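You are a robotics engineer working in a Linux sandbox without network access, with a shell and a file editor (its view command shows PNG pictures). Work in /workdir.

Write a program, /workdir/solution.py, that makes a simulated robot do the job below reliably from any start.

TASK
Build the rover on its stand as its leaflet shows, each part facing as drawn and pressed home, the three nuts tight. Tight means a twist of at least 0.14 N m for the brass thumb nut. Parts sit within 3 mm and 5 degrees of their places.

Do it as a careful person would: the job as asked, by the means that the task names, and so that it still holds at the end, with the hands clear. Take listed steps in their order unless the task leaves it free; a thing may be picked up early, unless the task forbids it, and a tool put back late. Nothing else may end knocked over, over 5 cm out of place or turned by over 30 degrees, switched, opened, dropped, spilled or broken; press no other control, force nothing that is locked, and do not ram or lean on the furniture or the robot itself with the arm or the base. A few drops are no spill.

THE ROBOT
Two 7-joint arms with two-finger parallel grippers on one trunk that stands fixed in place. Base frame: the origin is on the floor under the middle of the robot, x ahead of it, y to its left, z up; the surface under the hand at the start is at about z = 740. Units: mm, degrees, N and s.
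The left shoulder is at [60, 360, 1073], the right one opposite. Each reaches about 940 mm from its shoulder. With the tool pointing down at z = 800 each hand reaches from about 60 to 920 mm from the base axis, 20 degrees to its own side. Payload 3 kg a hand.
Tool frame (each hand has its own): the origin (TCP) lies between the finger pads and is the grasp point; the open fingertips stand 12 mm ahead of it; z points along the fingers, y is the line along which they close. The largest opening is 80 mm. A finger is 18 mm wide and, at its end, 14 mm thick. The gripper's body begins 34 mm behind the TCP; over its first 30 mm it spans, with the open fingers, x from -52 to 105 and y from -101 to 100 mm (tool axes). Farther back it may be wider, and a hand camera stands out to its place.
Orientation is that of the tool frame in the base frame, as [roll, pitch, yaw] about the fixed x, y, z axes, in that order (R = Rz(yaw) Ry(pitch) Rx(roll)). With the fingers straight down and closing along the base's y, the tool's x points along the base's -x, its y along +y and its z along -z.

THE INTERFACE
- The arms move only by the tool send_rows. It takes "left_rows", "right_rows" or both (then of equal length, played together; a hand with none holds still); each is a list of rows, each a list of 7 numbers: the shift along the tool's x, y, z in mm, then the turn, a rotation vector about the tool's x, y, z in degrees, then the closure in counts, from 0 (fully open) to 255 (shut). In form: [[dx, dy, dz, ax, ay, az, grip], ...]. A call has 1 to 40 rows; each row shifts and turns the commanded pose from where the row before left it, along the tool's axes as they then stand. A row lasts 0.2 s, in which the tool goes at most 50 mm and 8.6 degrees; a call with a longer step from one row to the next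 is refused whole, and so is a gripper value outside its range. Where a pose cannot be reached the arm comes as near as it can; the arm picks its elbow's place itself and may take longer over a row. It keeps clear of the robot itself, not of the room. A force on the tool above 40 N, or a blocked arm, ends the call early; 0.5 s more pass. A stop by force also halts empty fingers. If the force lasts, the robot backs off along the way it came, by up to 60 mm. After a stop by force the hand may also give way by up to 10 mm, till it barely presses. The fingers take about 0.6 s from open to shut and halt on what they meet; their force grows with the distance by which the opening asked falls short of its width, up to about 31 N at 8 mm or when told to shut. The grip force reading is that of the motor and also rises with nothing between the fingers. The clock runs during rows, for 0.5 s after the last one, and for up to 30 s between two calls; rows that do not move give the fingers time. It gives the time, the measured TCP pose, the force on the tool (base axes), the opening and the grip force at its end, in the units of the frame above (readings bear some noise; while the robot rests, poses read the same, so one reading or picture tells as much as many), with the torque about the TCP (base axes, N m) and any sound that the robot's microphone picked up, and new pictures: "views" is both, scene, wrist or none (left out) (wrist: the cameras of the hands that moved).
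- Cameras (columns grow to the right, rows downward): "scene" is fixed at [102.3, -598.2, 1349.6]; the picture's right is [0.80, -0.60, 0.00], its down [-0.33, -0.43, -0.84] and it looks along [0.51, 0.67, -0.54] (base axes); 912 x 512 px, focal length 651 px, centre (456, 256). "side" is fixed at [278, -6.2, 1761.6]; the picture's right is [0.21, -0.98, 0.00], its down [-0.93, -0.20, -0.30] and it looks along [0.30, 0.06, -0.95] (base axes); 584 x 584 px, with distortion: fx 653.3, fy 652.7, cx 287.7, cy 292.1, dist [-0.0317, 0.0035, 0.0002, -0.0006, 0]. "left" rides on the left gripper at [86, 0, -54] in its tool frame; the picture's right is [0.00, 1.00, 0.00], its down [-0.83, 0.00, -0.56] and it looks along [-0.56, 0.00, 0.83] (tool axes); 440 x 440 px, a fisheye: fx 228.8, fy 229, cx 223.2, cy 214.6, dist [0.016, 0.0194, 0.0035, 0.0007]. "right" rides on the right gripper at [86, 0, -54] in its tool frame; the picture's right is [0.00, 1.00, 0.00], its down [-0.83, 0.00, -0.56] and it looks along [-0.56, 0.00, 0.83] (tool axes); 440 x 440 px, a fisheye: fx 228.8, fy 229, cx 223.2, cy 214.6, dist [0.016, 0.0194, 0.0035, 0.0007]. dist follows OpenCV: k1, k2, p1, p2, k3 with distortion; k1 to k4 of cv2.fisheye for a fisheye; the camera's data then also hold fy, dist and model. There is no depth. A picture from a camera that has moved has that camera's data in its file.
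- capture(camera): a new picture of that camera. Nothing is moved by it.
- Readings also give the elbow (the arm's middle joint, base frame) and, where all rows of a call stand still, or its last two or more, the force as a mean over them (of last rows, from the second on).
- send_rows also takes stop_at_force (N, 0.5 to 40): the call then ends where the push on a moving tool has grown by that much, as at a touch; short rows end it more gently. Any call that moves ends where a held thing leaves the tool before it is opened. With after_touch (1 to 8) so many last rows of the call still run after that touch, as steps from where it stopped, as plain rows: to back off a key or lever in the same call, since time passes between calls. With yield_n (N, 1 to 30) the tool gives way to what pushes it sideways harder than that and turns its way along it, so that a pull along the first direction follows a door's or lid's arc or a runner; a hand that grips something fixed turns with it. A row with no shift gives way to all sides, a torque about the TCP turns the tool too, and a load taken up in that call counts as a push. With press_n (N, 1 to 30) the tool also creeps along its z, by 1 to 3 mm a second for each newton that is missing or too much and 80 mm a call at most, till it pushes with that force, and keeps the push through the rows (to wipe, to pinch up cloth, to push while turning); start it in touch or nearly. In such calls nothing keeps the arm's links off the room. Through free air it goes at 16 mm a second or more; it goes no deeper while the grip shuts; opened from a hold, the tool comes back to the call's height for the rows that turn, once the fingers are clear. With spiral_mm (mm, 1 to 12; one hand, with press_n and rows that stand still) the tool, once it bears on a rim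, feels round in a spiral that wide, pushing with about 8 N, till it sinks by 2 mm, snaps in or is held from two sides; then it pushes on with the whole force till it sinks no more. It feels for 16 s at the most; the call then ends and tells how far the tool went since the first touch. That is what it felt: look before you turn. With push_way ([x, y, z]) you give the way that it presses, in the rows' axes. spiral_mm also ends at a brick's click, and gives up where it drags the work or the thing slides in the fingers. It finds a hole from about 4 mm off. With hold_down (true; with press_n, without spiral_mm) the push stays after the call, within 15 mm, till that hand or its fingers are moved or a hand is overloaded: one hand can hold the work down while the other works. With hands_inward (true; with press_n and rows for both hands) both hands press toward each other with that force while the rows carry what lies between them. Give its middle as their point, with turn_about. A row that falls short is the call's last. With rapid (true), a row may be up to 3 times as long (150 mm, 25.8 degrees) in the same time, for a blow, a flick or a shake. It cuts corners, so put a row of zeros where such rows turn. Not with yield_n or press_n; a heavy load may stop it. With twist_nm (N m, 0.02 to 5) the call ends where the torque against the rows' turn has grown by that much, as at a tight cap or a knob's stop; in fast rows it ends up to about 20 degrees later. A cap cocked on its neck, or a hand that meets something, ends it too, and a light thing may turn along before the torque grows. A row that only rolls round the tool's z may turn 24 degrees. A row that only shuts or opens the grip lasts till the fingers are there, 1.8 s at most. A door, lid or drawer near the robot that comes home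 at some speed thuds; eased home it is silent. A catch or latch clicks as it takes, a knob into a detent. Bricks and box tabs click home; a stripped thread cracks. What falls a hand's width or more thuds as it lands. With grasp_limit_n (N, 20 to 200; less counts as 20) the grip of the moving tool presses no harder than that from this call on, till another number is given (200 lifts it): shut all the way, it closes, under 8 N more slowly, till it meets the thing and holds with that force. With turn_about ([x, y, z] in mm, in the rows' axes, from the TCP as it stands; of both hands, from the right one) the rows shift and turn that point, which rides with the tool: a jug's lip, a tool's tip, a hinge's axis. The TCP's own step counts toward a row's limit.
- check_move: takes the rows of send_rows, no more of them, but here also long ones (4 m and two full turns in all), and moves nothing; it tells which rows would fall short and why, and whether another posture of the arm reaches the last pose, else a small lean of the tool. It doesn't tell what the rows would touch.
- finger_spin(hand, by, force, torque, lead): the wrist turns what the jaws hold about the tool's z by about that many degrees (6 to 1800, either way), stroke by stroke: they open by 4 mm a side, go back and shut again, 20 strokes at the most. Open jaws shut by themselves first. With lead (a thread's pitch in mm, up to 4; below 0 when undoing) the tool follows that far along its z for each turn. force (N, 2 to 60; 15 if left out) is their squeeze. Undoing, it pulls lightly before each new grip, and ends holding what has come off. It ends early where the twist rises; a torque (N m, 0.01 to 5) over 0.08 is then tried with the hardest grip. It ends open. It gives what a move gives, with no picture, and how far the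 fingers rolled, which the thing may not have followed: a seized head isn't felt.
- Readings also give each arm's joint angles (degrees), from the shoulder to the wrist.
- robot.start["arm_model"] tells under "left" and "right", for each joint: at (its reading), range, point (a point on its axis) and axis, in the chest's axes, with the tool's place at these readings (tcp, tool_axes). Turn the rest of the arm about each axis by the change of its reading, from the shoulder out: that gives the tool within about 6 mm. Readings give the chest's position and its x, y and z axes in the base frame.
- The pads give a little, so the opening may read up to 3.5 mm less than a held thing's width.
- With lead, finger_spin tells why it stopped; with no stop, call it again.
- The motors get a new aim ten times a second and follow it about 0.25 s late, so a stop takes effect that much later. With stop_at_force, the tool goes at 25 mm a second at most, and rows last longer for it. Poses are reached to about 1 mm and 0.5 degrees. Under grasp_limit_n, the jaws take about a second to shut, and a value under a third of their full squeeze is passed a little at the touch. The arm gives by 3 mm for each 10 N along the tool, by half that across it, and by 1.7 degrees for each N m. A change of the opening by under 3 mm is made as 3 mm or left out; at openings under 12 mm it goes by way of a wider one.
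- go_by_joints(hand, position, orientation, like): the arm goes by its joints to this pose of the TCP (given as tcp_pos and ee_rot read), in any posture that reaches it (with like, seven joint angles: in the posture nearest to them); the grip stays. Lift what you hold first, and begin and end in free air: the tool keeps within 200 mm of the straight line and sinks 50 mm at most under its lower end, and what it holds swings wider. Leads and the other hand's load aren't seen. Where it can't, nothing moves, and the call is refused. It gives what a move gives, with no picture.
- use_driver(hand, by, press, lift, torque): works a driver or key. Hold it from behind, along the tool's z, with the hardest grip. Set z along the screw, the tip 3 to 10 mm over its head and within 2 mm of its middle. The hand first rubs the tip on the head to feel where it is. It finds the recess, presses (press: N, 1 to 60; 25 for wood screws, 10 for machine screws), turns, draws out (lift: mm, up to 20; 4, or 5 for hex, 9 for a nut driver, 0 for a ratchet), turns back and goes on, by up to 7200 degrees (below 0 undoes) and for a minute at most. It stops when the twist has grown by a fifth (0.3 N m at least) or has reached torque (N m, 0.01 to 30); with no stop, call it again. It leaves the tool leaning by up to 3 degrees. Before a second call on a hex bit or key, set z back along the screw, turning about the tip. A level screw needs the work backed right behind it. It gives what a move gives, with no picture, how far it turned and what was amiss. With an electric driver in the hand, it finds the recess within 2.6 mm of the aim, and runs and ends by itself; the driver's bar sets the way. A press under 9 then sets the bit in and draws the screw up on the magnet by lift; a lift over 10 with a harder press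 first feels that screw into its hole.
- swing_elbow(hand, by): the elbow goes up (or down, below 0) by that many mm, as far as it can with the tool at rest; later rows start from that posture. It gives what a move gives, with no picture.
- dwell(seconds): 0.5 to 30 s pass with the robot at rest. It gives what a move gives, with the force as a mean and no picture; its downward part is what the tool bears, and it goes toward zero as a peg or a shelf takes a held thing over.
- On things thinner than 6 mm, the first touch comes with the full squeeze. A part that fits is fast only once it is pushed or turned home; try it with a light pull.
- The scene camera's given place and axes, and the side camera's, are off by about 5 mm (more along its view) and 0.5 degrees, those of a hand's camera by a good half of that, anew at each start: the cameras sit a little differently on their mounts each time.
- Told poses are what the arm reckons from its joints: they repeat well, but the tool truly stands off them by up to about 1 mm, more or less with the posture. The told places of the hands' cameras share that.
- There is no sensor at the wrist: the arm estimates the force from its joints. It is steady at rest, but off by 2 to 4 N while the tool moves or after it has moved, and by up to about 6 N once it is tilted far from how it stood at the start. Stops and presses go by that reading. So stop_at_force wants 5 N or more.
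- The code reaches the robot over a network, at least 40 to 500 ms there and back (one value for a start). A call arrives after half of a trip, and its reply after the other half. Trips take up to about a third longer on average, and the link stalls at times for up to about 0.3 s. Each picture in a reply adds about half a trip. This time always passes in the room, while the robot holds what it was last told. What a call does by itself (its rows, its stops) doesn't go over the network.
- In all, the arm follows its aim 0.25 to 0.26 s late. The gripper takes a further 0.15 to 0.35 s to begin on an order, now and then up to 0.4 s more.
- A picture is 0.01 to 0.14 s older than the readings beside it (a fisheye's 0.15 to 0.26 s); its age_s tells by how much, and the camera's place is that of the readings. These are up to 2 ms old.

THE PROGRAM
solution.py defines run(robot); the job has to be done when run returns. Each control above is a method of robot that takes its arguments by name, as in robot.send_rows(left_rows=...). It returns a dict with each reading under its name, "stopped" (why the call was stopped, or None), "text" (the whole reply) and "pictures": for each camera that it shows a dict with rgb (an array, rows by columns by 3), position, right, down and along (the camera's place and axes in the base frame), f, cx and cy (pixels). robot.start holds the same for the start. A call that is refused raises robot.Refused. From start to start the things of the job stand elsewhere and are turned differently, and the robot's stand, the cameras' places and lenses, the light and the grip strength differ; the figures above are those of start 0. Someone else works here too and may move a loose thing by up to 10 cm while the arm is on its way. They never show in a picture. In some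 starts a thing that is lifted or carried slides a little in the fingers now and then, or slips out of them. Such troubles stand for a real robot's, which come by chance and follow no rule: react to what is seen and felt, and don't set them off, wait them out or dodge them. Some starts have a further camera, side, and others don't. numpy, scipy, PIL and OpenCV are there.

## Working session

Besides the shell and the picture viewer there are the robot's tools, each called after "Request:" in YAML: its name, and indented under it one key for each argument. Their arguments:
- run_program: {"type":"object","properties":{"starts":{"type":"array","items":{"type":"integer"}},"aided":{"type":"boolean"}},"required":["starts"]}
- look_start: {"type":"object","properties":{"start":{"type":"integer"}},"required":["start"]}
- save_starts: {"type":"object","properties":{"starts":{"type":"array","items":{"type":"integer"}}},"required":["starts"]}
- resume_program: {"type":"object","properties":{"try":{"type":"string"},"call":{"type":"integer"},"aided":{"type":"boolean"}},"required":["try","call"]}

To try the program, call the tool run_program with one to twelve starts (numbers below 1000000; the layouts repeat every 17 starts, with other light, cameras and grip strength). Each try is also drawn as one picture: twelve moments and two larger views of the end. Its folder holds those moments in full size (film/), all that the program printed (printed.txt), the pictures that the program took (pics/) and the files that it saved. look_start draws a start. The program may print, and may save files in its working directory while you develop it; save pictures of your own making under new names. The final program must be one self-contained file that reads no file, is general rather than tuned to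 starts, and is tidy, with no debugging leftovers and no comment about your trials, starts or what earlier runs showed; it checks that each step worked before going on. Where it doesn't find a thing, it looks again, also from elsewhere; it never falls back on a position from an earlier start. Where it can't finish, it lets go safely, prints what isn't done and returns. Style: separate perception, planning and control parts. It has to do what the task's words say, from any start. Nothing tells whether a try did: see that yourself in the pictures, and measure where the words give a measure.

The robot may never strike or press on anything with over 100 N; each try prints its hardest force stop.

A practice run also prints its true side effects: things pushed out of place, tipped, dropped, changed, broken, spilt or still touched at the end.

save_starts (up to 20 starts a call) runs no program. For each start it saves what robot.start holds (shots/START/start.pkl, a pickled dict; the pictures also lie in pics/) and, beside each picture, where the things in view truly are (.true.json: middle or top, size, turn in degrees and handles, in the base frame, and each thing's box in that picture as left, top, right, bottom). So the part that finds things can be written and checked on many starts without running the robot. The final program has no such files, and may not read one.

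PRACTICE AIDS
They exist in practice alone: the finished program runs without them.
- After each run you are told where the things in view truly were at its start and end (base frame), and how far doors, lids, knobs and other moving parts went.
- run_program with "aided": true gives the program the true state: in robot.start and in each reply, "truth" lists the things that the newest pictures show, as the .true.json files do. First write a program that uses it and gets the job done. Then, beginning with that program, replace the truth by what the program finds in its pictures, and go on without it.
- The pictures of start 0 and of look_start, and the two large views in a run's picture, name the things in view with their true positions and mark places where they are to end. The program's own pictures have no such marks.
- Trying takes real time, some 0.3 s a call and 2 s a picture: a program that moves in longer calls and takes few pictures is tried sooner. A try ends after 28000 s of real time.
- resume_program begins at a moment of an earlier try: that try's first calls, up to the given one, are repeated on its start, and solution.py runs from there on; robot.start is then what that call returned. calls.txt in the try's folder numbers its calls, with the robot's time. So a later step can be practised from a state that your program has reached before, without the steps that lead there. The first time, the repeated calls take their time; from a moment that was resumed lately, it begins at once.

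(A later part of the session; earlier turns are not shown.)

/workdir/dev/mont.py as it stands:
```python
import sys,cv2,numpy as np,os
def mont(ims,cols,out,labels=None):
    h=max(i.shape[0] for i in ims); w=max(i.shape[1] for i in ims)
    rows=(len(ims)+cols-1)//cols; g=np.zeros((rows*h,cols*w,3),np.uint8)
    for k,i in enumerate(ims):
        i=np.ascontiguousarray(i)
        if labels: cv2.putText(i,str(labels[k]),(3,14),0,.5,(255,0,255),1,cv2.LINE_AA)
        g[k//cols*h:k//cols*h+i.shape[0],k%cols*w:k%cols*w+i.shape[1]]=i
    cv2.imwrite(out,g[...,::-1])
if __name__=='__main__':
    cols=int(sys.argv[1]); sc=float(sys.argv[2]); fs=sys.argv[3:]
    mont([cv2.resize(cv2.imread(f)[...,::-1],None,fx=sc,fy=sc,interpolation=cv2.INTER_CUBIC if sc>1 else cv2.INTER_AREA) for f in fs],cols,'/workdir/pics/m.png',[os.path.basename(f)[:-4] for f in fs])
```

```bash
cd /workdir; cat src/f_arm.py dev/lib.py; cat solution.py
```

```text
# ----------------------------------------------------------------------------
# Control: one arm
# ----------------------------------------------------------------------------


def tool_pose(position, yaw, tilt=0.0):
    """Fingers down, the camera on the side that yaw names; a tilt above 0 points the fingers toward that side."""
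    return shift(*position) @ turn(z=yaw) @ turn(x=180) @ turn(y=tilt)


def yaw_and_lean(pose):
    """A tool's orientation as a yaw with the fingers down, followed by a lean about a level axis."""
    axis = np.cross(-UP, pose[:3, 2])
    lean = axis / (length(axis) + 1e-9) * angle_between(-UP, pose[:3, 2])
    return heading((turn(*-lean) @ pose)[:3, 0]), lean


class Linkage:
    """The posture of an arm with its elbow up."""

    UPPER, FORE, CRANK, WRIST, FLANGE = 326.6, 392.8, 12.1, 88.0, 207.0

    def __init__(self, start, side):
        chest = np.array(start["chest axes"]).T
        self.shoulder = np.array(start["chest position"]) + chest @ start["arm_model"][side]["point"][0]
        self.sense = 1 if side == "right" else -1

    def posture(self, pose):
        """How far the wrist is from the shoulder, how much it is bent, and the angle of the last joint."""
        axis = pose[:3, 2]
        flange = pose[:3, 3] - self.FLANGE * axis
        forearm = unit((flange - self.shoulder) * (1, 1, 0)) - 0.3 * UP
        for _ in range(3):
            outward = unit(forearm - (forearm @ axis) * axis)
            span = flange - self.WRIST * outward - self.shoulder
            stretch = length(span)
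            dip = math.acos(min(1, (self.FORE ** 2 + stretch ** 2 - self.UPPER ** 2) / (2 * self.FORE * stretch)))
            dip += math.radians(self.CRANK)
            along = span / stretch
            forearm = along * math.cos(dip) + unit(along * along[2] - UP) * math.sin(dip)
        roll = self.sense * math.degrees(math.atan2(np.cross(pose[:3, 0], outward) @ axis, -pose[:3, 0] @ outward))
        return stretch, angle_between(forearm, axis), wrap(roll + 45) - 45

    def strain(self, pose):
        """0 for an easy pose, more toward the limits, infinite beyond them."""
        stretch, bend, roll = self.posture(pose)
        if stretch > 711 or stretch < 330 or bend < 16 or not -198 < roll < 108:
            return math.inf
        return (max(0, stretch - 680) / 18) ** 2 + (max(0, 32 - bend) / 10) ** 2 + (max(0, abs(roll + 45) - 125) / 25) ** 2


class Arm:
    def __init__(self, robot, side):
        self.robot, self.side = robot, side
        self.linkage = Linkage(robot.start, side)
        self._read(robot.start)
        self.aim, self.grip = self.pose.copy(), 0.0 if self.width > 78 else 255.0

    def _read(self, reply):
        self.reply = reply
        self.pose = shift(*reply[self.side + "_tcp_pos"])
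        self.pose[:3, :3] = Rotation.from_euler("xyz", reply[self.side + "_ee_rot"], degrees=True).as_matrix()
        self.width = reply[self.side + "_gripper_width"]
        self.force = np.array(reply[self.side + "_ft_force"], float)
        self.torque = np.array(reply[self.side + "_torque"], float)
        self.joints = reply[self.side + "_joint angles"]
        return reply

    def call(self, control, **options):
        """One of the robot's own controls, after which the aim is where the tool stands."""
        reply = self._read(getattr(self.robot, control)(hand=self.side, **options))
        self.aim = self.pose.copy()
        return reply

    def _rows(self, poses, step, swing):
        rows, last = [], self.aim
        for pose in poses:
            way = six(inverse(last) @ pose)
            count = max(1, math.ceil(max(length(way[:3]) / step, length(way[3:]) / swing)))
            for i in range(count):
                rows.append([*(way[:3] @ turn(*way[3:] * i / count)[:3, :3] / count), *(way[3:] / count), self.grip])
            last = pose
        return [[float(value) for value in row] for row in rows]

    def move(self, *poses, step=45.0, swing=8.4, rest=0, **options):
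        """Go through the poses and stand still for some rows.  Tells whether the last pose was reached."""
        rows = self._rows(poses, step, swing) + [[0.0] * 6 + [self.grip]] * rest
        goal = poses[-1] if poses else self.aim
        for first in range(0, len(rows), 40):
            reply = self._read(self.robot.send_rows(**{self.side + "_rows": rows[first:first + 40]}, **options))
            if reply["stopped"]:
                break
        miss = six(inverse(goal) @ self.pose)
        reached = not reply["stopped"] and length(miss[:3]) < 8 and length(miss[3:]) < 4
        self.aim = goal.copy() if reached and "press_n" not in options else self.pose.copy()
        return reached

    def settle(self, goal, within=0.3, tries=3):
        """Go to a pose, then take out what the joints' friction leaves."""
        reached = self.move(goal, step=25, rest=2)
        for _ in range(tries):
            miss = six(inverse(self.pose) @ goal)
            if not reached or (length(miss[:3]) < within and length(miss[3:]) < within):
                break
            reached = self.move(self.aim @ nudge(miss), rest=2)
        return reached

    def jaws(self, width, rest=1):
        self.grip = float(np.clip(255 * (1 - width / 80), 0, 255))
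        return self.move(rest=rest)

    def sweep(self, start, goal):
        """Poses from start to goal that turn the wrist the way round that its last joint allows."""
        (yaw, lean), (goal_yaw, goal_lean) = yaw_and_lean(start), yaw_and_lean(goal)
        swing = wrap(heading(goal[:3, 3] - self.linkage.shoulder) - heading(start[:3, 3] - self.linkage.shoulder))
        expected = swing - self.linkage.sense * (self.linkage.posture(goal)[2] - self.joints[6])
        change = expected + wrap(goal_yaw - yaw - expected)
        count = math.ceil(max(length(goal[:3, 3] - start[:3, 3]) / 44, math.hypot(change, length(goal_lean - lean)) / 8.0, 1))
        poses = []
        for share in np.linspace(0, 1, count + 1)[1:]:
            pose = turn(*(lean + share * (goal_lean - lean))) @ tool_pose((0, 0, 0), yaw + share * change)
            poses.append(placed(pose, start[:3, 3] + share * (goal[:3, 3] - start[:3, 3])))
        return poses

    def travel(self, goal, height, **options):
        """Up to a height, across, and down to the goal."""
        start, end = (placed(pose, (*pose[:2, 3], max(height, pose[2, 3]))) for pose in (self.aim, goal))
        return self.move(start, *self.sweep(start, end), goal, **options)

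    def picture(self):
        return self.robot.capture(camera=self.side)["pictures"][self.side]
import sys,glob,pickle,time,re,json
sys.path.insert(0,'/workdir/dev')
for f in sorted(glob.glob('/workdir/src/[a-f]_*.py')): exec(compile(open(f).read(),f,'exec'))
from mont import mont
np.set_printoptions(suppress=True,linewidth=200,precision=2)
def load7(run):
    L=pickle.load(open(f'/workdir/runs/{run}/log.pkl','rb')); cams={}
    V={}
    for e in L:
        if e['side'] not in cams: cams[e['side']]=Camera(e['pic'])
        v=View(cams[e['side']],e['pic'],e['pose'],e['width']); v.side=e['side']; V[e['label']]=v
    return V,cams
def pair(v,scene,focus=None,size=390):
    sc=v.in_camera(list(scene)+[v.fingers]); win=window_around(v.lens,v.in_camera(focus) if focus else sc[:1],12)
    cp=Comparison(v,Drawing(v.lens,sc,win,2),0); k=size/max(cp.seen.shape[:2])
    return [cv2.resize((im*140/v.bench[1]).clip(0,255).astype(np.uint8),None,fx=k,fy=k,interpolation=cv2.INTER_CUBIC) for im in (cp.seen,cp.drawn*(.4+.6*cp.weight[...,None]))]
for f in 'a_geometry b_shapes f_arm'.split(): exec(open(f'/workdir/src/{f}.py').read())
import pickle,os,re
START=int(os.getcwd().split('start')[-1])
LOG=[]
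def shot(a,label):
    a.picture(); LOG.append(dict(label=label,side=a.side,pose=a.pose.copy(),width=a.width)); pickle.dump(LOG,open('log.pkl','wb'))
def park(a):
    s=1 if a.side=='left' else -1; a.travel(tool_pose((380,s*480,1020),180+s*15),930)
up=lambda T,d: shift(0,0,d)@T
def vantage(a,point,yaw,tilt,where):
    out=unit((np.array(point)-a.linkage.shoulder)*(1,1,0))
    c=[(a.linkage.strain(T)+l/20,l,T) for l in(0,6,12,18,24,30,36) for T in [shift(*point)@turn(*np.cross(out,UP)*l)@tool_pose((0,0,0),heading(out)+yaw,tilt)@shift(*-np.array(where))]]
    return min(c,key=lambda e:e[:2])
def data(robot,A):
    L=pickle.load(open('/workdir/dev/layouts.pkl','rb'))[START%17]
    w=[t['centre'] for t in L if t['name']=='rover wheel']; C=np.array([w[0][0]+75,np.mean([a[1] for a in w]),770])
    rng=np.random.default_rng(START)
    for side,a in A.items():
        s=1 if side=='left' else -1
        def look(label,point,yaw,tilt,where,z=900):
            c,l,T=vantage(a,point,yaw,tilt,where)
            if c>100: print('skip',label); return
            ok=a.travel(T,z,rest=3); print(side,label,ok,l,np.round(a.linkage.posture(T)),a.joints,six(inverse(T)@a.pose).round(1)); shot(a,label)
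        look('over',(650,s*100,740),180,15,(20,0,290))
        for i,(yaw,tilt) in enumerate([(180,0),(180+s*90,20),(180-s*90,0),(180-s*170,25)]): look(f'cal{i}',C,yaw,tilt,(20,0,115))
        for i,(x,y) in enumerate([(60,190),(-140,170)]): look(f'survey{i}',C+(x,s*y,-30),180,15,(25,0,190))
        mine=[t for t in L if s*(t['centre'][1]-C[1])>0 and t['centre'][0]<C[0]+60]
        for k in rng.permutation(len(mine))[:3]: look('close '+mine[k]['name'],mine[k]['centre'],180+rng.uniform(-90,90),rng.uniform(0,20),(0,0,80))
        park(a)
CH=shift(680.8,30.05,770)
def P(x,y,yaw,z=740): return shift(x,y,z)@turn(z=yaw)
def say(a,label,goal): print(f"  {label}: t={a.reply['t']:.1f} off={(a.pose[:3,3]-goal[:3,3]).round(1)} yaw={yaw_and_lean(a.pose)[0]:.1f} F={a.force} T={a.torque} w={a.width} stop={(a.reply['stopped'] or '')[:110]}",re.findall('heard.*|fingers rolled.*|strokes.*',a.reply['text']))
def nuts(robot,A):
    JOBS=[('sleeve','left',P(548,172,0),shift(-24,41,0),(0,0),14,180,14,37.8),
    ('sleeve','right',P(620,-192,0),shift(58,0,0),(0,0),14,180,14,37.8),('sleeve','right',P(525,17,0),shift(-24,-41,0),(0,0),14,180,14,37.8),
    ('deck','left',P(739,272,-1),shift(16,0,28),(-3.8,0),9,180,20,9.8),('nut','right',P(491,-251,0),shift(58,0,30.2),(0,0),7,180,22,7.6)]
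    last=None
    for name,side,part,target,xy,tip,yaw,w,entry in JOBS:
        a=A[side]; print('==',name)
        if last is not None and last is not a: park(last)
        last=a; target=CH@target
        G=tool_pose((*xy,tip+12),yaw); pick,place=part@G,target@G
        if name=='nut':
            if START==17:
                G=shift(0,0,10.4+5.5)@tool_pose((0,0,0),0,20)@shift(0,0,-4); pick=part@turn(z=100)@G; place=target@turn(z=15)@G
            else: place=target@turn(z=115)@G
            print(a.linkage.posture(pick),a.linkage.posture(place))
        a.jaws(min(80,w+16)); a.travel(up(pick,15),880); a.settle(pick); a.jaws(0,rest=2)
        a.travel(up(place,entry+12),870); a.settle(up(place,entry+3))
        a.move(up(a.aim,-entry-4),step=3,stop_at_force=7); say(a,'down',place)
        way=[float(v) for v in -UP@place[:3,:3]]
        if name!='nut':
            if a.pose[2,3]-place[2,3]>2: a.move(rest=3,press_n=8,spiral_mm=3); say(a,'spiral',place)
            if a.pose[2,3]-place[2,3]>2: a.move(up(a.aim,place[2,3]-a.pose[2,3]-2),step=4,stop_at_force=7); say(a,'down',place)
            a.jaws(w+5,rest=2); a.move(up(a.pose,40)); continue
        a.move(rest=3,press_n=6,spiral_mm=3,push_way=way); say(a,'spiral',place)
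        centre=(a.pose@inverse(G))[:3,3]; yaw0=heading((a.pose@inverse(G))[:3,0]); z=centre[2]
        at=lambda ang,z: shift(centre[0],centre[1],z)@turn(z=yaw0+ang)@G
        if START==34:
            for tq in(.16,.16,.16,.16,.16,.2,.3,.45,.7,1.2):
                a.call('finger_spin',by=900,force=20,torque=tq,lead=1.25); say(a,f'spin {tq}',place)
            return
        span=70 if START==17 else 260; sw=8.4 if START==17 else 23
        a.move(at(0,z-1.5)); 
        for k in range(45):
            z1=max(z-1.25*span/360,target[2,3]); n=int(np.ceil(span/sw))
            ok=a.move(*[at(-span*i/n,z+(z1-z)*i/n-(1.5 if k==0 else 0)) for i in range(1,n+1)],swing=sw+.1,twist_nm=.25); z=z1; say(a,f'stroke {k}',place)
            if k<2:
                T=a.aim; a.move(up(T,4),step=2,rest=3); say(a,'pull',place); a.move(T)
            if not ok and z<target[2,3]+2: break
            a.jaws(30); a.move(*[at(-span*i/n,z) for i in range(n-1,-1,-1)],swing=sw+.1,rest=1); a.jaws(0); say(a,'regrip',place)
        a.move(rest=4); say(a,'rest',place)
        a.jaws(30); a.move(*[at(-span*i/n,z) for i in range(n-1,-1,-1)],swing=sw+.1,rest=1); a.move(at(-5,z),rest=3); say(a,'free',place); a.jaws(0); a.move(rest=3); say(a,'regrip',place)
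        for ang in list(range(6,16))+[17,19,22,25,30,35,40,50,60]: a.move(at(-ang,z),rest=2); say(a,f'step {ang}',place)
        a.jaws(30); a.move(rest=3); say(a,'open',place); shot(a,'nut')
def run(robot):
    A={h:Arm(robot,h) for h in('left','right')}
    for a in A.values(): park(a)
    (nuts if START in(0,17,34) else data)(robot,A)
```

View /workdir/start0/pics/000_scene.png

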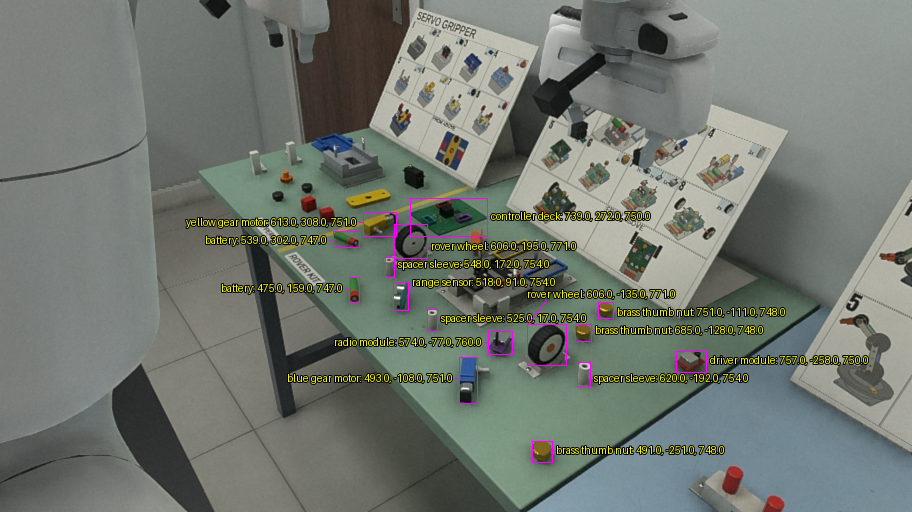

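```bash
cd /workdir; cat dev/mont.py; ls runs runs/008_start2 runs/008_start2/pics | head -120; cat runs/008_start2/printed.txt | cut -c1-220 | head -40
```

```text
import sys,cv2,numpy as np,os
def mont(ims,cols,out,labels=None):
    h=max(i.shape[0] for i in ims); w=max(i.shape[1] for i in ims)
    rows=(len(ims)+cols-1)//cols; g=np.zeros((rows*h,cols*w,3),np.uint8)
    for k,i in enumerate(ims):
        i=np.ascontiguousarray(i)
        if labels: cv2.putText(i,str(labels[k]),(3,14),0,.5,(255,0,255),1,cv2.LINE_AA)
        g[k//cols*h:k//cols*h+i.shape[0],k%cols*w:k%cols*w+i.shape[1]]=i
    cv2.imwrite(out,g[...,::-1])
if __name__=='__main__':
    cols=int(sys.argv[1]); sc=float(sys.argv[2]); fs=sys.argv[3:]
    mont([cv2.resize(cv2.imread(f)[...,::-1],None,fx=sc,fy=sc,interpolation=cv2.INTER_CUBIC if sc>1 else cv2.INTER_AREA) for f in fs],cols,'/workdir/pics/m.png',[os.path.basename(f)[:-4] for f in fs])
runs:
002_start2
003_start0
004_start0
005_start0
006_start0
007_start0
007_start17
008_start0
008_start12
008_start13
008_start14
008_start17
008_start2
008_start22
008_start34
008_start4
008_start7
008_start8
008_start9

runs/008_start2:
calls.txt
film
film.png
log.pkl
pics
printed.txt
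solution.py

runs/008_start2/pics:
000_left.json
000_left.png
000_right.json
000_right.png
000_scene.json
000_scene.png
000_side.json
000_side.png
005_left.json
005_left.png
008_left.json
008_left.png
010_left.json
010_left.png
014_left.json
014_left.png
017_left.json
017_left.png
020_left.json
020_left.png
022_left.json
022_left.png
025_left.json
025_left.png
028_left.json
028_left.png
031_left.json
031_left.png
035_right.json
035_right.png
038_right.json
038_right.png
040_right.json
040_right.png
044_right.json
044_right.png
047_right.json
047_right.png
050_right.json
050_right.png
052_right.json
052_right.png
055_right.json
055_right.png
057_right.json
057_right.png
060_right.json
060_right.png
left over True 6 [677.  83.   0.] [17.2, 39.5, 10.1, 66.5, -6.0, 83.5, 2.9] [-0.   0.6  0.3  0.1 -0.  -0.1]
left cal0 True 12 [682.  49.   0.] [21.9, 55.6, 9.4, 63.9, -10.0, 49.3, 4.4] [-0.   0.   0.5 -0.1  0.1  0. ]
left cal1 True 12 [680.  53.  65.] [15.3, 56.0, 7.2, 65.7, 20.2, 51.6, 67.3] [-0.3 -0.2  0.3  0.2  0.1  0.1]
left cal2 True 12 [662.  45. -88.] [12.8, 53.8, 23.9, 71.7, -25.7, 47.4, -76.3] [ 0.2  0.5  0.7  0.1  0.  -0.1]
left cal3 True 36 [573.  25.  -3.] [9.4, 44.9, 20.0, 102.5, -163.3, 28.2, -19.9] [ 0.4  0.1  0.1  0.2 -0.2 -0. ]
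left survey0 True 24 [681.  56.   0.] [2.5, 51.9, 17.9, 64.3, -16.5, 57.0, 7.2] [ 0.7 -0.3 -0.   0.1 -0.  -0.2]
left survey1 True 0 [663.  78.   0.] [6.4, 46.2, 19.8, 72.3, -13.7, 79.0, 7.0] [ 0.2 -0.4 -0.2  0.  -0.  -0.1]
left close brass thumb nut True 0 [583.  47. -59.] [9.6, 44.0, 29.5, 96.7, -39.6, 55.0, -45.5] [-0.4 -0.1  0.4  0.2  0.1 -0. ]
left close brass thumb nut True 0 [618.  50.  38.] [11.5, 45.6, 14.3, 88.5, -10.4, 50.2, 46.0] [ 0.2 -0.2  0.3 -0.1 -0.2 -0.1]
left close rover wheel True 0 [599.  48. -74.] [-5.7, 44.5, 31.0, 93.0, -34.0, 53.1, -58.6] [-0.4 -0.2  0.9 -0.   0.   0. ]
right over True 6 [677.  83.   0.] [15.8, 39.7, 12.3, 66.4, -7.5, 83.6, 3.7] [-0.1 -0.5 -0.  -0.   0.   0.2]
right cal0 True 12 [664.  45.   0.] [17.6, 51.2, 10.9, 72.2, -11.1, 45.6, 5.2] [-0.  -0.3  0.4 -0.2  0.  -0.1]
right cal1 True 12 [663.  50.  63.] [11.6, 51.8, 8.2, 73.2, 20.7, 48.5, 65.9] [-0.4  0.   0.2 -0.1  0.2 -0.1]
right cal2 True 6 [676.  54. -88.] [11.2, 55.9, 24.7, 65.5, -24.3, 57.5, -78.0] [ 0.1 -0.1  0.1 -0.3  0.1  0. ]
right cal3 True 36 [556.  27.  -2.] [-3.3, 45.6, 29.9, 107.7, -163.8, 32.0, -26.4] [-0.   0.4 -0.2  0.1 -0.1 -0.1]
right survey0 True 24 [673.  54.   0.] [-7.0, 51.7, 27.7, 68.0, -25.5, 56.7, 11.0] [ 0.5 -0.1  0.3 -0.  -0.1 -0.2]
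right survey1 True 0 [651.  76.   0.] [-6.0, 46.2, 31.7, 76.9, -21.6, 78.5, 11.2] [ 0.1 -0.1 -0.2 -0.1 -0.1 -0.2]
right close spacer sleeve True 0 [607.  60.   9.] [-3.4, 46.0, 30.0, 91.3, -21.1, 62.5, 23.5] [0.4 0.1 0.3 0.1 0.  0.2]
right close range sensor True 12 [686.  60.  11.] [-9.6, 61.0, 21.9, 61.7, -18.5, 60.9, 20.0] [ 0.1 -0.2  0.5  0.1 -0.   0.1]
right close radio module True 0 [608.  50. -68.] [-4.4, 49.0, 35.5, 89.4, -47.2, 60.0, -53.3] [ 0.2  0.1  0.6 -0.  -0.1  0. ]
```

```bash
cd /workdir; python3 dev/mont.py 4 1 $(ls runs/008_start2/pics/0[0-9][0-9]_left.png | grep -v 000_ | head -8) $(ls runs/008_start2/pics/0[0-9][0-9]_right.png | grep -v 000_ | sed -n '1p;6,8p'); cat runs/008_start17/printed.txt | cut -c1-200 | sed -n '20,110p'
```

```text
  pull: t=189.7 off=[-1.1  1.4  9. ] yaw=-54.6 F=[ 0.1  0.  -3.2] T=[ 0.   -0.06 -0.14] w=20.5 stop= []
  regrip: t=197.0 off=[-1.  -0.2  6.8] yaw=15.1 F=[ 3.  -1.2  0.6] T=[0.05 0.22 0.05] w=20.5 stop= []
  stroke 2: t=199.8 off=[-0.9  1.7  6.3] yaw=-54.9 F=[ 5.1 -0.2  0.8] T=[ 0.07  0.16 -0.16] w=20.5 stop= []
  regrip: t=205.4 off=[-1.5 -0.3  6.6] yaw=15.2 F=[0.8 0.  0.4] T=[-0.16  0.03 -0.05] w=20.5 stop= []
  stroke 3: t=208.2 off=[-1.   1.9  6.4] yaw=-55.0 F=[ 2.4 -1.2  0.5] T=[ 0.11  0.04 -0.09] w=20.5 stop= []
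  regrip: t=214.1 off=[-1.8  0.5  6.3] yaw=15.4 F=[ 2.2 -1.5  0.7] T=[-0.08  0.19 -0.05] w=20.5 stop= []
  stroke 4: t=216.8 off=[-1.3  2.2  6.5] yaw=-54.9 F=[4.  0.1 0.2] T=[-0.1  -0.03  0.  ] w=20.5 stop= []
  regrip: t=222.7 off=[-1.5  0.5  6.7] yaw=15.2 F=[ 1.5 -0.4  1. ] T=[-0.07  0.16 -0.16] w=20.3 stop= []
  stroke 5: t=225.4 off=[-1.3  2.1  7. ] yaw=-55.0 F=[4.7 1.7 0.4] T=[-0.06 -0.01 -0.24] w=20.3 stop= []
  regrip: t=231.9 off=[-2.2  0.2  7. ] yaw=15.3 F=[ 2.9 -1.3  1.2] T=[ 0.08  0.21 -0.08] w=20.5 stop= []
  stroke 6: t=235.4 off=[-1.5  2.5  6.8] yaw=-54.7 F=[ 2.4 -2.3  1.2] T=[0.22 0.11 0.03] w=20.5 stop=stopped in row 9 (right hand): the torque grew by the amount asked; the commanded pose is now the m
  regrip: t=241.3 off=[-1.3 -0.3  5.5] yaw=14.8 F=[2.1 0.5 0.8] T=[-0.17  0.19 -0.08] w=20.5 stop= []
  stroke 7: t=244.0 off=[-0.6  1.1  5.1] yaw=-55.1 F=[ 5.  -0.2  0.5] T=[-0.09  0.07 -0.19] w=20.5 stop= []
  regrip: t=249.7 off=[-1.5 -0.2  5. ] yaw=14.8 F=[ 1.8 -0.9  0.3] T=[-0.03  0.07 -0.08] w=20.5 stop= []
  stroke 8: t=252.4 off=[-1.   1.8  5.3] yaw=-55.2 F=[ 4.4  0.5 -0.1] T=[-0.1   0.11  0.02] w=20.5 stop= []
  regrip: t=258.2 off=[-1.8 -0.1  5.5] yaw=15.0 F=[ 1.5 -0.6  0.8] T=[ 0.   -0.01 -0.01] w=20.3 stop= []
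  stroke 9: t=260.9 off=[-0.9  1.7  5.6] yaw=-55.2 F=[ 5.1 -0.6  1.6] T=[-0.12  0.17 -0.16] w=20.3 stop= []
  regrip: t=266.6 off=[-1.9 -0.1  5. ] yaw=14.8 F=[ 0.8 -1.3  0.4] T=[0.01 0.09 0.09] w=20.5 stop= []
  stroke 10: t=269.2 off=[-1.3  2.3  4.9] yaw=-55.1 F=[ 5.4 -1.8  1.7] T=[0.34 0.14 0.04] w=20.5 stop= []
  regrip: t=274.9 off=[-2.3  0.3  4.8] yaw=15.0 F=[ 2.4 -1.1  1. ] T=[-0.11  0.14 -0.04] w=20.5 stop= []
  stroke 11: t=277.6 off=[-1.4  2.2  4.9] yaw=-55.2 F=[ 2.9 -0.7 -0.1] T=[-0.01  0.01 -0.15] w=20.5 stop= []
  regrip: t=283.4 off=[-2.2  0.5  5.1] yaw=14.8 F=[ 1.3 -0.9 -0.1] T=[-0.13  0.12 -0.1 ] w=20.5 stop= []
  stroke 12: t=286.1 off=[-1.3  2.   5.4] yaw=-55.0 F=[4.7 0.6 0.1] T=[-0.08 -0.03  0.07] w=20.5 stop= []
  regrip: t=292.4 off=[-2.   0.   5.1] yaw=15.0 F=[ 1.4 -0.5  1.2] T=[-0.25  0.05 -0.14] w=20.5 stop= []
  stroke 13: t=295.2 off=[-1.3  2.1  5.3] yaw=-55.3 F=[ 5.3 -0.1  0.3] T=[-0.02  0.05 -0.17] w=20.5 stop= []
  regrip: t=301.7 off=[-2.5  0.   4.6] yaw=14.7 F=[ 1.4 -0.1  1.2] T=[-0.12  0.12 -0.07] w=20.3 stop= []
  stroke 14: t=304.6 off=[-1.5  1.8  4.9] yaw=-55.3 F=[ 4.3  2.  -0.6] T=[-0.24 -0.22 -0.11] w=20.3 stop= []
  regrip: t=311.3 off=[-2.5  0.4  4.8] yaw=15.0 F=[ 1.8 -0.4  2.6] T=[-0.13  0.17  0.  ] w=20.5 stop= []
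  stroke 15: t=314.2 off=[-1.6  2.   5.3] yaw=-55.4 F=[5.6 1.2 0.4] T=[ 0.05 -0.02 -0.17] w=20.5 stop= []
  regrip: t=321.1 off=[-2.7  0.1  5.3] yaw=14.8 F=[ 2.  -0.7  0.5] T=[-0.05  0.16  0.14] w=20.3 stop= []
  stroke 16: t=323.8 off=[-1.7  2.2  5.3] yaw=-55.3 F=[ 5.7 -1.1  0.4] T=[0.19 0.13 0.01] w=20.3 stop= []
  regrip: t=330.5 off=[-3.  0.  5.] yaw=14.8 F=[0.4 0.  0.3] T=[-0.17  0.19  0.01] w=20.5 stop= []
  stroke 17: t=333.3 off=[-2.   2.7  5.5] yaw=-55.1 F=[6.6 0.4 0.1] T=[ 0.19  0.03 -0.04] w=20.5 stop= []
  regrip: t=339.6 off=[-2.9  0.4  5.2] yaw=14.7 F=[ 1.3 -2.8  1.1] T=[ 0.1   0.11 -0.05] w=20.3 stop= []
  stroke 18: t=342.3 off=[-2.3  3.2  5.8] yaw=-54.9 F=[ 6.  -0.4 -0.6] T=[ 0.02 -0.01 -0.11] w=20.3 stop= []
  regrip: t=349.0 off=[-3.5  0.   4.7] yaw=14.8 F=[ 3.4 -0.4  2.2] T=[-0.24  0.28 -0.07] w=20.3 stop= []
  stroke 19: t=351.8 off=[-2.5  2.9  5.4] yaw=-55.2 F=[5.5 2.  1. ] T=[-0.21 -0.09 -0.01] w=20.5 stop= []
  regrip: t=358.3 off=[-3.8  0.2  4.7] yaw=14.8 F=[ 2.3 -0.3  0.7] T=[-0.2   0.07 -0.19] w=20.3 stop= []
  stroke 20: t=361.0 off=[-2.4  2.7  5.5] yaw=-55.1 F=[5.8 1.9 0.5] T=[-0.16  0.02 -0.12] w=20.3 stop= []
  regrip: t=367.9 off=[-3.7  0.3  4.8] yaw=14.7 F=[ 3.2 -2.   1.9] T=[ 0.14  0.37 -0.06] w=20.3 stop= []
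  stroke 21: t=370.6 off=[-2.9  2.9  5.7] yaw=-55.3 F=[ 7.1  1.4 -0.7] T=[ 0.12 -0.07 -0.22] w=20.3 stop= []
  regrip: t=376.9 off=[-3.7  0.2  5.1] yaw=14.8 F=[ 1.8 -1.4  0.8] T=[ 0.01  0.11 -0.05] w=20.3 stop= []
  stroke 22: t=379.7 off=[-2.7  3.1  6.2] yaw=-55.2 F=[8.3 2.4 0.4] T=[ 0.    0.01 -0.13] w=20.3 stop= []
  regrip: t=386.4 off=[-3.9  0.1  5.2] yaw=15.0 F=[ 0.7 -3.4  1.9] T=[ 0.07 -0.03 -0.05] w=20.3 stop= []
  stroke 23: t=389.0 off=[-2.7  3.1  6.2] yaw=-54.8 F=[ 8.3  2.1 -1.4] T=[ 0.04  0.   -0.11] w=20.3 stop= []
  regrip: t=395.5 off=[-4.3  0.4  5.1] yaw=14.6 F=[ 2.8 -2.9  1. ] T=[ 0.06  0.13 -0.01] w=20.3 stop= []
  stroke 24: t=398.2 off=[-3.   3.7  5.7] yaw=-54.9 F=[6.2 1.1 0.5] T=[ 0.09  0.06 -0.06] w=20.3 stop= []
  regrip: t=404.8 off=[-4.9  0.2  4.9] yaw=14.7 F=[ 2.4 -3.6  1.9] T=[ 0.16  0.1  -0.04] w=20.3 stop= []
  stroke 25: t=407.7 off=[-3.8  3.9  6.1] yaw=-55.0 F=[6.8 3.8 0.3] T=[-0.14 -0.12  0.07] w=20.3 stop= []
  regrip: t=414.4 off=[-4.7  0.   4.8] yaw=14.8 F=[ 3.6 -3.   1. ] T=[-0.03  0.25  0.09] w=20.0 stop= []
  stroke 26: t=417.1 off=[-3.6  4.   6.3] yaw=-55.2 F=[ 8.4  1.1 -0.2] T=[-0.02 -0.12 -0.04] w=20.3 stop= []
  regrip: t=423.7 off=[-5.   0.1  5.1] yaw=14.9 F=[ 2.9 -3.3 -1.3] T=[ 0.1  -0.01 -0.05] w=19.8 stop= []
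  stroke 27: t=426.4 off=[-3.9  4.2  6.8] yaw=-55.0 F=[8.1 0.1 0.5] T=[ 0.07 -0.1   0.08] w=19.8 stop= []
  rest: t=428.1 off=[-3.8  4.2  6.5] yaw=-54.8 F=[7.6 1.7 0.3] T=[ 0.02 -0.09  0.08] w=19.8 stop= []
  free: t=435.0 off=[-2.8 -1.3 -1.7] yaw=10.0 F=[ 2.5 -1.3  0.6] T=[ 0.04  0.18 -0.11] w=29.6 stop= []
  regrip: t=438.0 off=[-2.8 -0.8 -1.9] yaw=10.0 F=[1.9 1.2 0.7] T=[ 0.    0.11 -0.12] w=20.5 stop= []
  step 6: t=439.4 off=[-2.8 -0.7 -1.9] yaw=8.9 F=[0.  3.  0.9] T=[-0.09  0.07 -0.09] w=20.5 stop= []
  step 7: t=440.9 off=[-2.8 -0.6 -1.9] yaw=8.0 F=[0.2 2.3 0.9] T=[-0.06  0.05 -0.04] w=20.5 stop= []
  step 8: t=442.4 off=[-2.8 -0.6 -1.9] yaw=7.1 F=[0.6 2.8 0.9] T=[-0.19  0.12 -0.04] w=20.5 stop= []
  step 9: t=443.9 off=[-2.8 -0.5 -1.9] yaw=6.1 F=[0.4 2.4 0.8] T=[-0.08  0.21 -0.02] w=20.5 stop= []
  step 10: t=445.4 off=[-2.8 -0.5 -1.9] yaw=5.2 F=[0.1 2.5 0.9] T=[ 0.    0.25 -0.05] w=20.5 stop= []
  step 11: t=446.9 off=[-2.8 -0.4 -1.9] yaw=4.0 F=[-0.3  1.8  1.1] T=[0.07 0.22 0.02] w=20.5 stop= []
  step 12: t=448.3 off=[-2.8 -0.4 -1.9] yaw=3.0 F=[0.5 1.4 1.3] T=[ 0.06  0.27 -0.01] w=20.5 stop= []
  step 13: t=449.8 off=[-2.8 -0.3 -1.9] yaw=2.1 F=[0.6 1.5 0.8] T=[ 0.02  0.23 -0.05] w=20.5 stop= []
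  step 14: t=451.3 off=[-2.8 -0.3 -1.9] yaw=1.1 F=[1.1 1.5 0.5] T=[ 0.04  0.23 -0.08] w=20.5 stop= []
  step 15: t=452.8 off=[-2.8 -0.2 -1.9] yaw=0.2 F=[0.6 1.1 0.7] T=[ 0.08  0.15 -0.08] w=20.5 stop= []
  step 17: t=454.3 off=[-3.  -0.3 -1.9] yaw=-2.1 F=[-0.6  1.   0.9] T=[ 0.08  0.07 -0.09] w=20.5 stop= []
  step 19: t=455.7 off=[-3.  -0.2 -1.9] yaw=-3.8 F=[-0.2  1.8  1.2] T=[ 0.04  0.21 -0.13] w=20.5 stop= []
  step 22: t=457.2 off=[-3.   0.  -1.9] yaw=-6.8 F=[0.1 1.7 0.5] T=[ 0.07  0.23 -0.02] w=20.5 stop= []
  step 25: t=458.7 off=[-3.   0.2 -1.9] yaw=-10.0 F=[1.8 1.7 0.6] T=[0.11 0.25 0.04] w=20.5 stop= []
  step 30: t=460.3 off=[-2.8  0.3 -1.9] yaw=-15.0 F=[1.1 4.1 0.8] T=[ 0.1   0.16 -0.15] w=20.8 stop= []
  step 35: t=461.8 off=[-2.7  0.7 -2. ] yaw=-20.2 F=[ 0.7  3.9 -0.4] T=[ 0.09 -0.05 -0.23] w=20.8 stop= []
  step 40: t=463.2 off=[-2.8  1.1 -2. ] yaw=-24.7 F=[1.1 3.  0.4] T=[ 0.22  0.09 -0.08] w=20.8 stop= []
  step 50: t=464.9 off=[-2.5  1.6 -2. ] yaw=-35.0 F=[1.3 3.6 0.4] T=[ 0.12  0.   -0.17] w=20.8 stop= []
  step 60: t=466.6 off=[-2.1  1.6 -1.5] yaw=-45.1 F=[ 3.6  5.5 -0.5] T=[ 0.17 -0.1  -0.06] w=20.8 stop= []
  open: t=469.8 off=[-2.1  1.7 -1.7] yaw=-45.1 F=[ 0.9 -0.7 -0.8] T=[-0.07 -0.03 -0.07] w=30.7 stop= []
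```

View /workdir/pics/m.png

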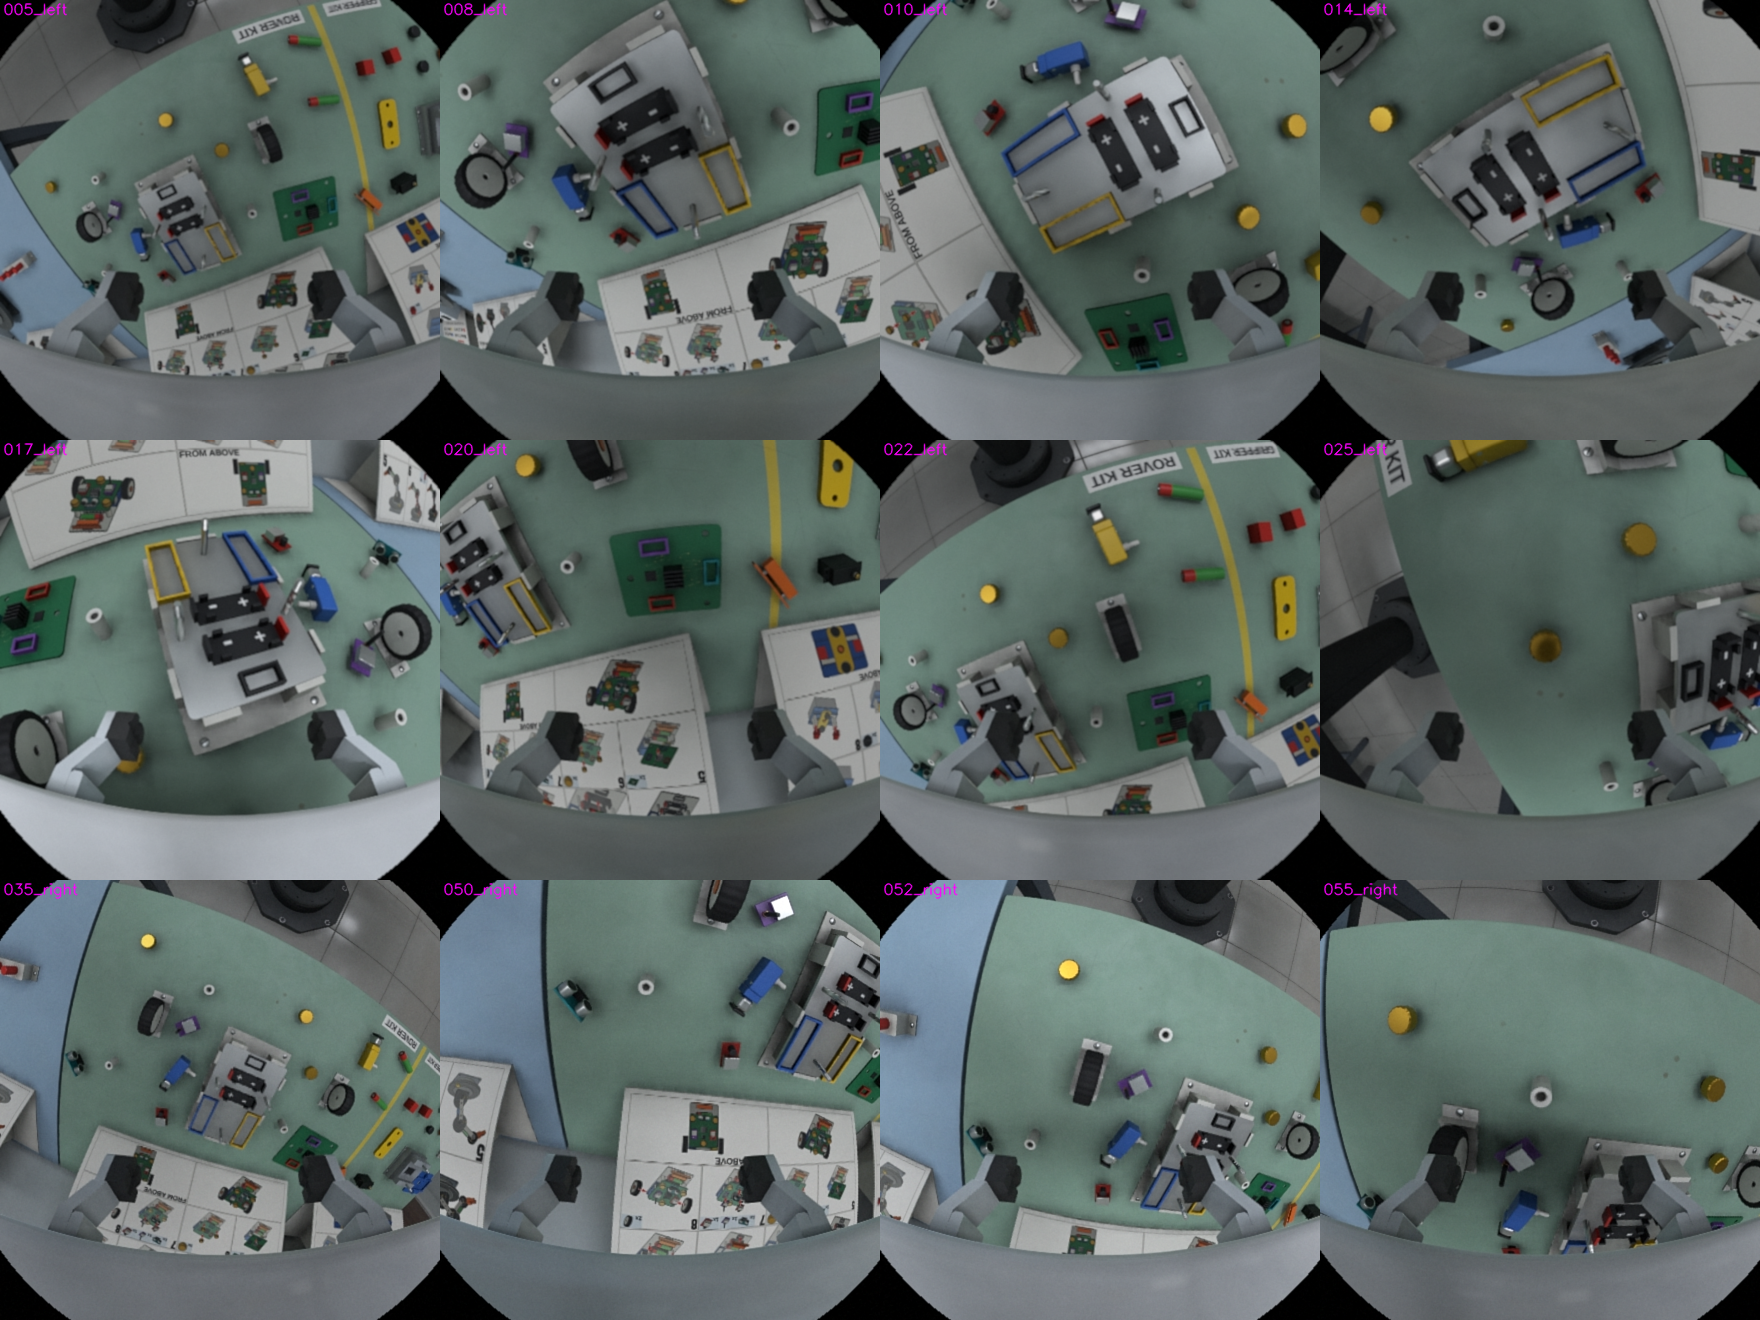

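```bash
cd /workdir; sed -n '60,75p' runs/008_start17/calls.txt | cut -c1-700; cat runs/008_start17/printed.txt | cut -c1-200 | sed -n '10,21p'; cat runs/008_start34/printed.txt | cut -c1-330 | sed -n '10,30p'
```

```text
60 122.7 s send_rows
61 124.2 s send_rows
62 125.7 s send_rows
63 127.4 s send_rows
64 132.7 s send_rows
65 134.2 s send_rows
66 135.2 s send_rows
67 139.5 s send_rows
68 141.0 s send_rows
69 144.6 s send_rows
70 146.1 s send_rows
71 147.6 s send_rows
72 149.2 s send_rows
73 157.9 s send_rows
74 159.6 s send_rows
75 161.0 s send_rows
  down: t=127.4 off=[ 0.4  0.3 10.7] yaw=179.6 F=[-1.6  1.  -0.8] T=[-0.02 -0.11 -0.06] w=19.2 stop=stopped in row 4 (left hand): the force on the tool changed by as much as was asked; the commanded p
  spiral: t=132.7 off=[-1.8  0.6  0.8] yaw=-179.7 F=[-2.8  1.1  0.5] T=[-0.11 -0.11 -0.06] w=19.2 stop=stopped in row 3 (left hand): it sank and bears again, or is held from two sides; the commanded p
== nut
(393.85198722451173, 23.941229909808865, 44.873433076634285) (636.6809693159327, 26.157635639374853, -155.59662842074115)
  down: t=165.7 off=[-0.4 -0.6  6.7] yaw=14.9 F=[ 2.8 -0.5  0.8] T=[-0.07  0.25 -0.02] w=20.5 stop=stopped in row 4 (right hand): the force on the tool changed by as much as was asked; the commanded p
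  spiral: t=172.0 off=[-1.4 -0.2  6.3] yaw=15.0 F=[2.8 2.1 1.1] T=[-0.28  0.02 -0.16] w=20.5 stop=stopped in row 3 (right hand): it sank and bears again, or is held from two sides; the commanded pose 
  stroke 0: t=175.4 off=[-1.   0.2  6.4] yaw=-26.9 F=[ 1.9 -0.7  1.7] T=[-0.05  0.02 -0.07] w=20.5 stop=stopped in row 6 (right hand): the torque grew by the amount asked; the commanded pose is now th
  pull: t=177.5 off=[-1.3  0.4  9.5] yaw=-26.8 F=[-0.6  0.4 -4.5] T=[ 0.05 -0.04 -0.07] w=20.5 stop= []
  regrip: t=184.7 off=[-1.1 -0.2  6.5] yaw=15.1 F=[ 1.7 -0.5  0.8] T=[-0.1   0.23 -0.04] w=20.5 stop= []
  stroke 1: t=187.6 off=[-1.1  1.7  6.4] yaw=-54.7 F=[ 2.  -0.1  0.3] T=[-0.08  0.15 -0.14] w=20.5 stop= []
  pull: t=189.7 off=[-1.1  1.4  9. ] yaw=-54.6 F=[ 0.1  0.  -3.2] T=[ 0.   -0.06 -0.14] w=20.5 stop= []
  regrip: t=197.0 off=[-1.  -0.2  6.8] yaw=15.1 F=[ 3.  -1.2  0.6] T=[0.05 0.22 0.05] w=20.5 stop= []
== deck
  down: t=118.2 off=[-0.1 -0.1 10.9] yaw=179.9 F=[1.8 0.7 0.1] T=[-0.15  0.03  0.07] w=19.2 stop=stopped in row 4 (left hand): the force on the tool changed by as much as was asked; the commanded pose now li []
  spiral: t=122.5 off=[-2.3 -1.4  1.1] yaw=180.0 F=[-0.4  0.   2. ] T=[ 0.12 -0.08  0.1 ] w=19.2 stop=stopped in row 3 (left hand): it sank and bears again, or is held from two sides; the commanded pose is now th []
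== nut
(372.2137271310957, 10.720861129619411, 14.195693277576083) (696.3791038887157, 60.814034045797094, -85.11394718486122)
  down: t=150.2 off=[-1.  -0.8  6.3] yaw=-65.1 F=[ 1.2 -1.2  0.8] T=[0.25 0.09 0.06] w=20.5 stop=stopped in row 4 (right hand): the force on the tool changed by as much as was asked; the commanded pose now l []
  spiral: t=155.0 off=[-0.7 -0.6  6.2] yaw=-64.5 F=[-1.1 -1.3  2.2] T=[ 0.07  0.1  -0.01] w=20.5 stop=stopped in row 3 (right hand): it sank and bears again, or is held from two sides; the commanded pose is now t []
  spin 0.16: t=207.5 off=[-0.6 -1.1  4.6] yaw=115.0 F=[-0.3  0.3  0.8] T=[-0.01  0.1   0.18] w=32.9 stop= ['fingers rolled: 900.0', 'strokes: 6']
  spin 0.16: t=268.6 off=[-0.8 -1.4  4.1] yaw=114.1 F=[-0.7  0.4  2.1] T=[-0.16  0.04  0.1 ] w=33.6 stop= ['fingers rolled: 900.0', 'strokes: 6']
  spin 0.16: t=313.3 off=[-0.5 -0.9  4.2] yaw=-95.1 F=[0.6 0.1 0.2] T=[0.11 0.17 0.12] w=32.7 stop=the twist at the wrist rose to the torque asked for ['fingers rolled: 374.0', 'strokes: 5']
  spin 0.16: t=327.0 off=[-0.7 -0.9  4.3] yaw=-118.2 F=[0.  0.1 0.6] T=[-0.02  0.14  0.03] w=32.7 stop=the twist at the wrist rose to the torque asked for ['fingers rolled: 21.0', 'strokes: 2']
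  spin 0.16: t=339.4 off=[-0.6 -1.1  4.3] yaw=-120.8 F=[-0.6  2.5  0.5] T=[-0.3   0.1   0.06] w=32.7 stop=the twist at the wrist rose to the torque asked for ['fingers rolled: 2.0', 'strokes: 2']
  spin 0.2: t=357.1 off=[-1.3 -2.1  4.3] yaw=-144.4 F=[ 0.1  0.1 -0.5] T=[-0.01  0.13  0.13] w=32.5 stop=the twist at the wrist rose to the torque asked for ['fingers rolled: 76.0', 'strokes: 2']
  spin 0.3: t=418.5 off=[-0.2 -2.4  4.6] yaw=105.9 F=[ 0.1  0.1 -0.7] T=[ 0.06  0.2  -0.02] w=32.7 stop= ['fingers rolled: 830.0', 'strokes: 6']
  spin 0.45: t=483.4 off=[ 0.3 -1.7  3.9] yaw=105.5 F=[-0.7  0.8  0.7] T=[ 0.01  0.03 -0.06] w=32.7 stop= ['fingers rolled: 900.0', 'strokes: 6']
  spin 0.7: t=544.8 off=[-0.8 -1.6  3.8] yaw=105.1 F=[0.1 0.5 1.4] T=[0.   0.29 0.1 ] w=32.7 stop= ['fingers rolled: 900.0', 'strokes: 6']
  spin 1.2: t=606.4 off=[-0.3 -2.1  3.7] yaw=105.0 F=[-0.6  0.   0. ] T=[-0.09  0.14  0.08] w=32.5 stop= ['fingers rolled: 900.0', 'strokes: 6']
```

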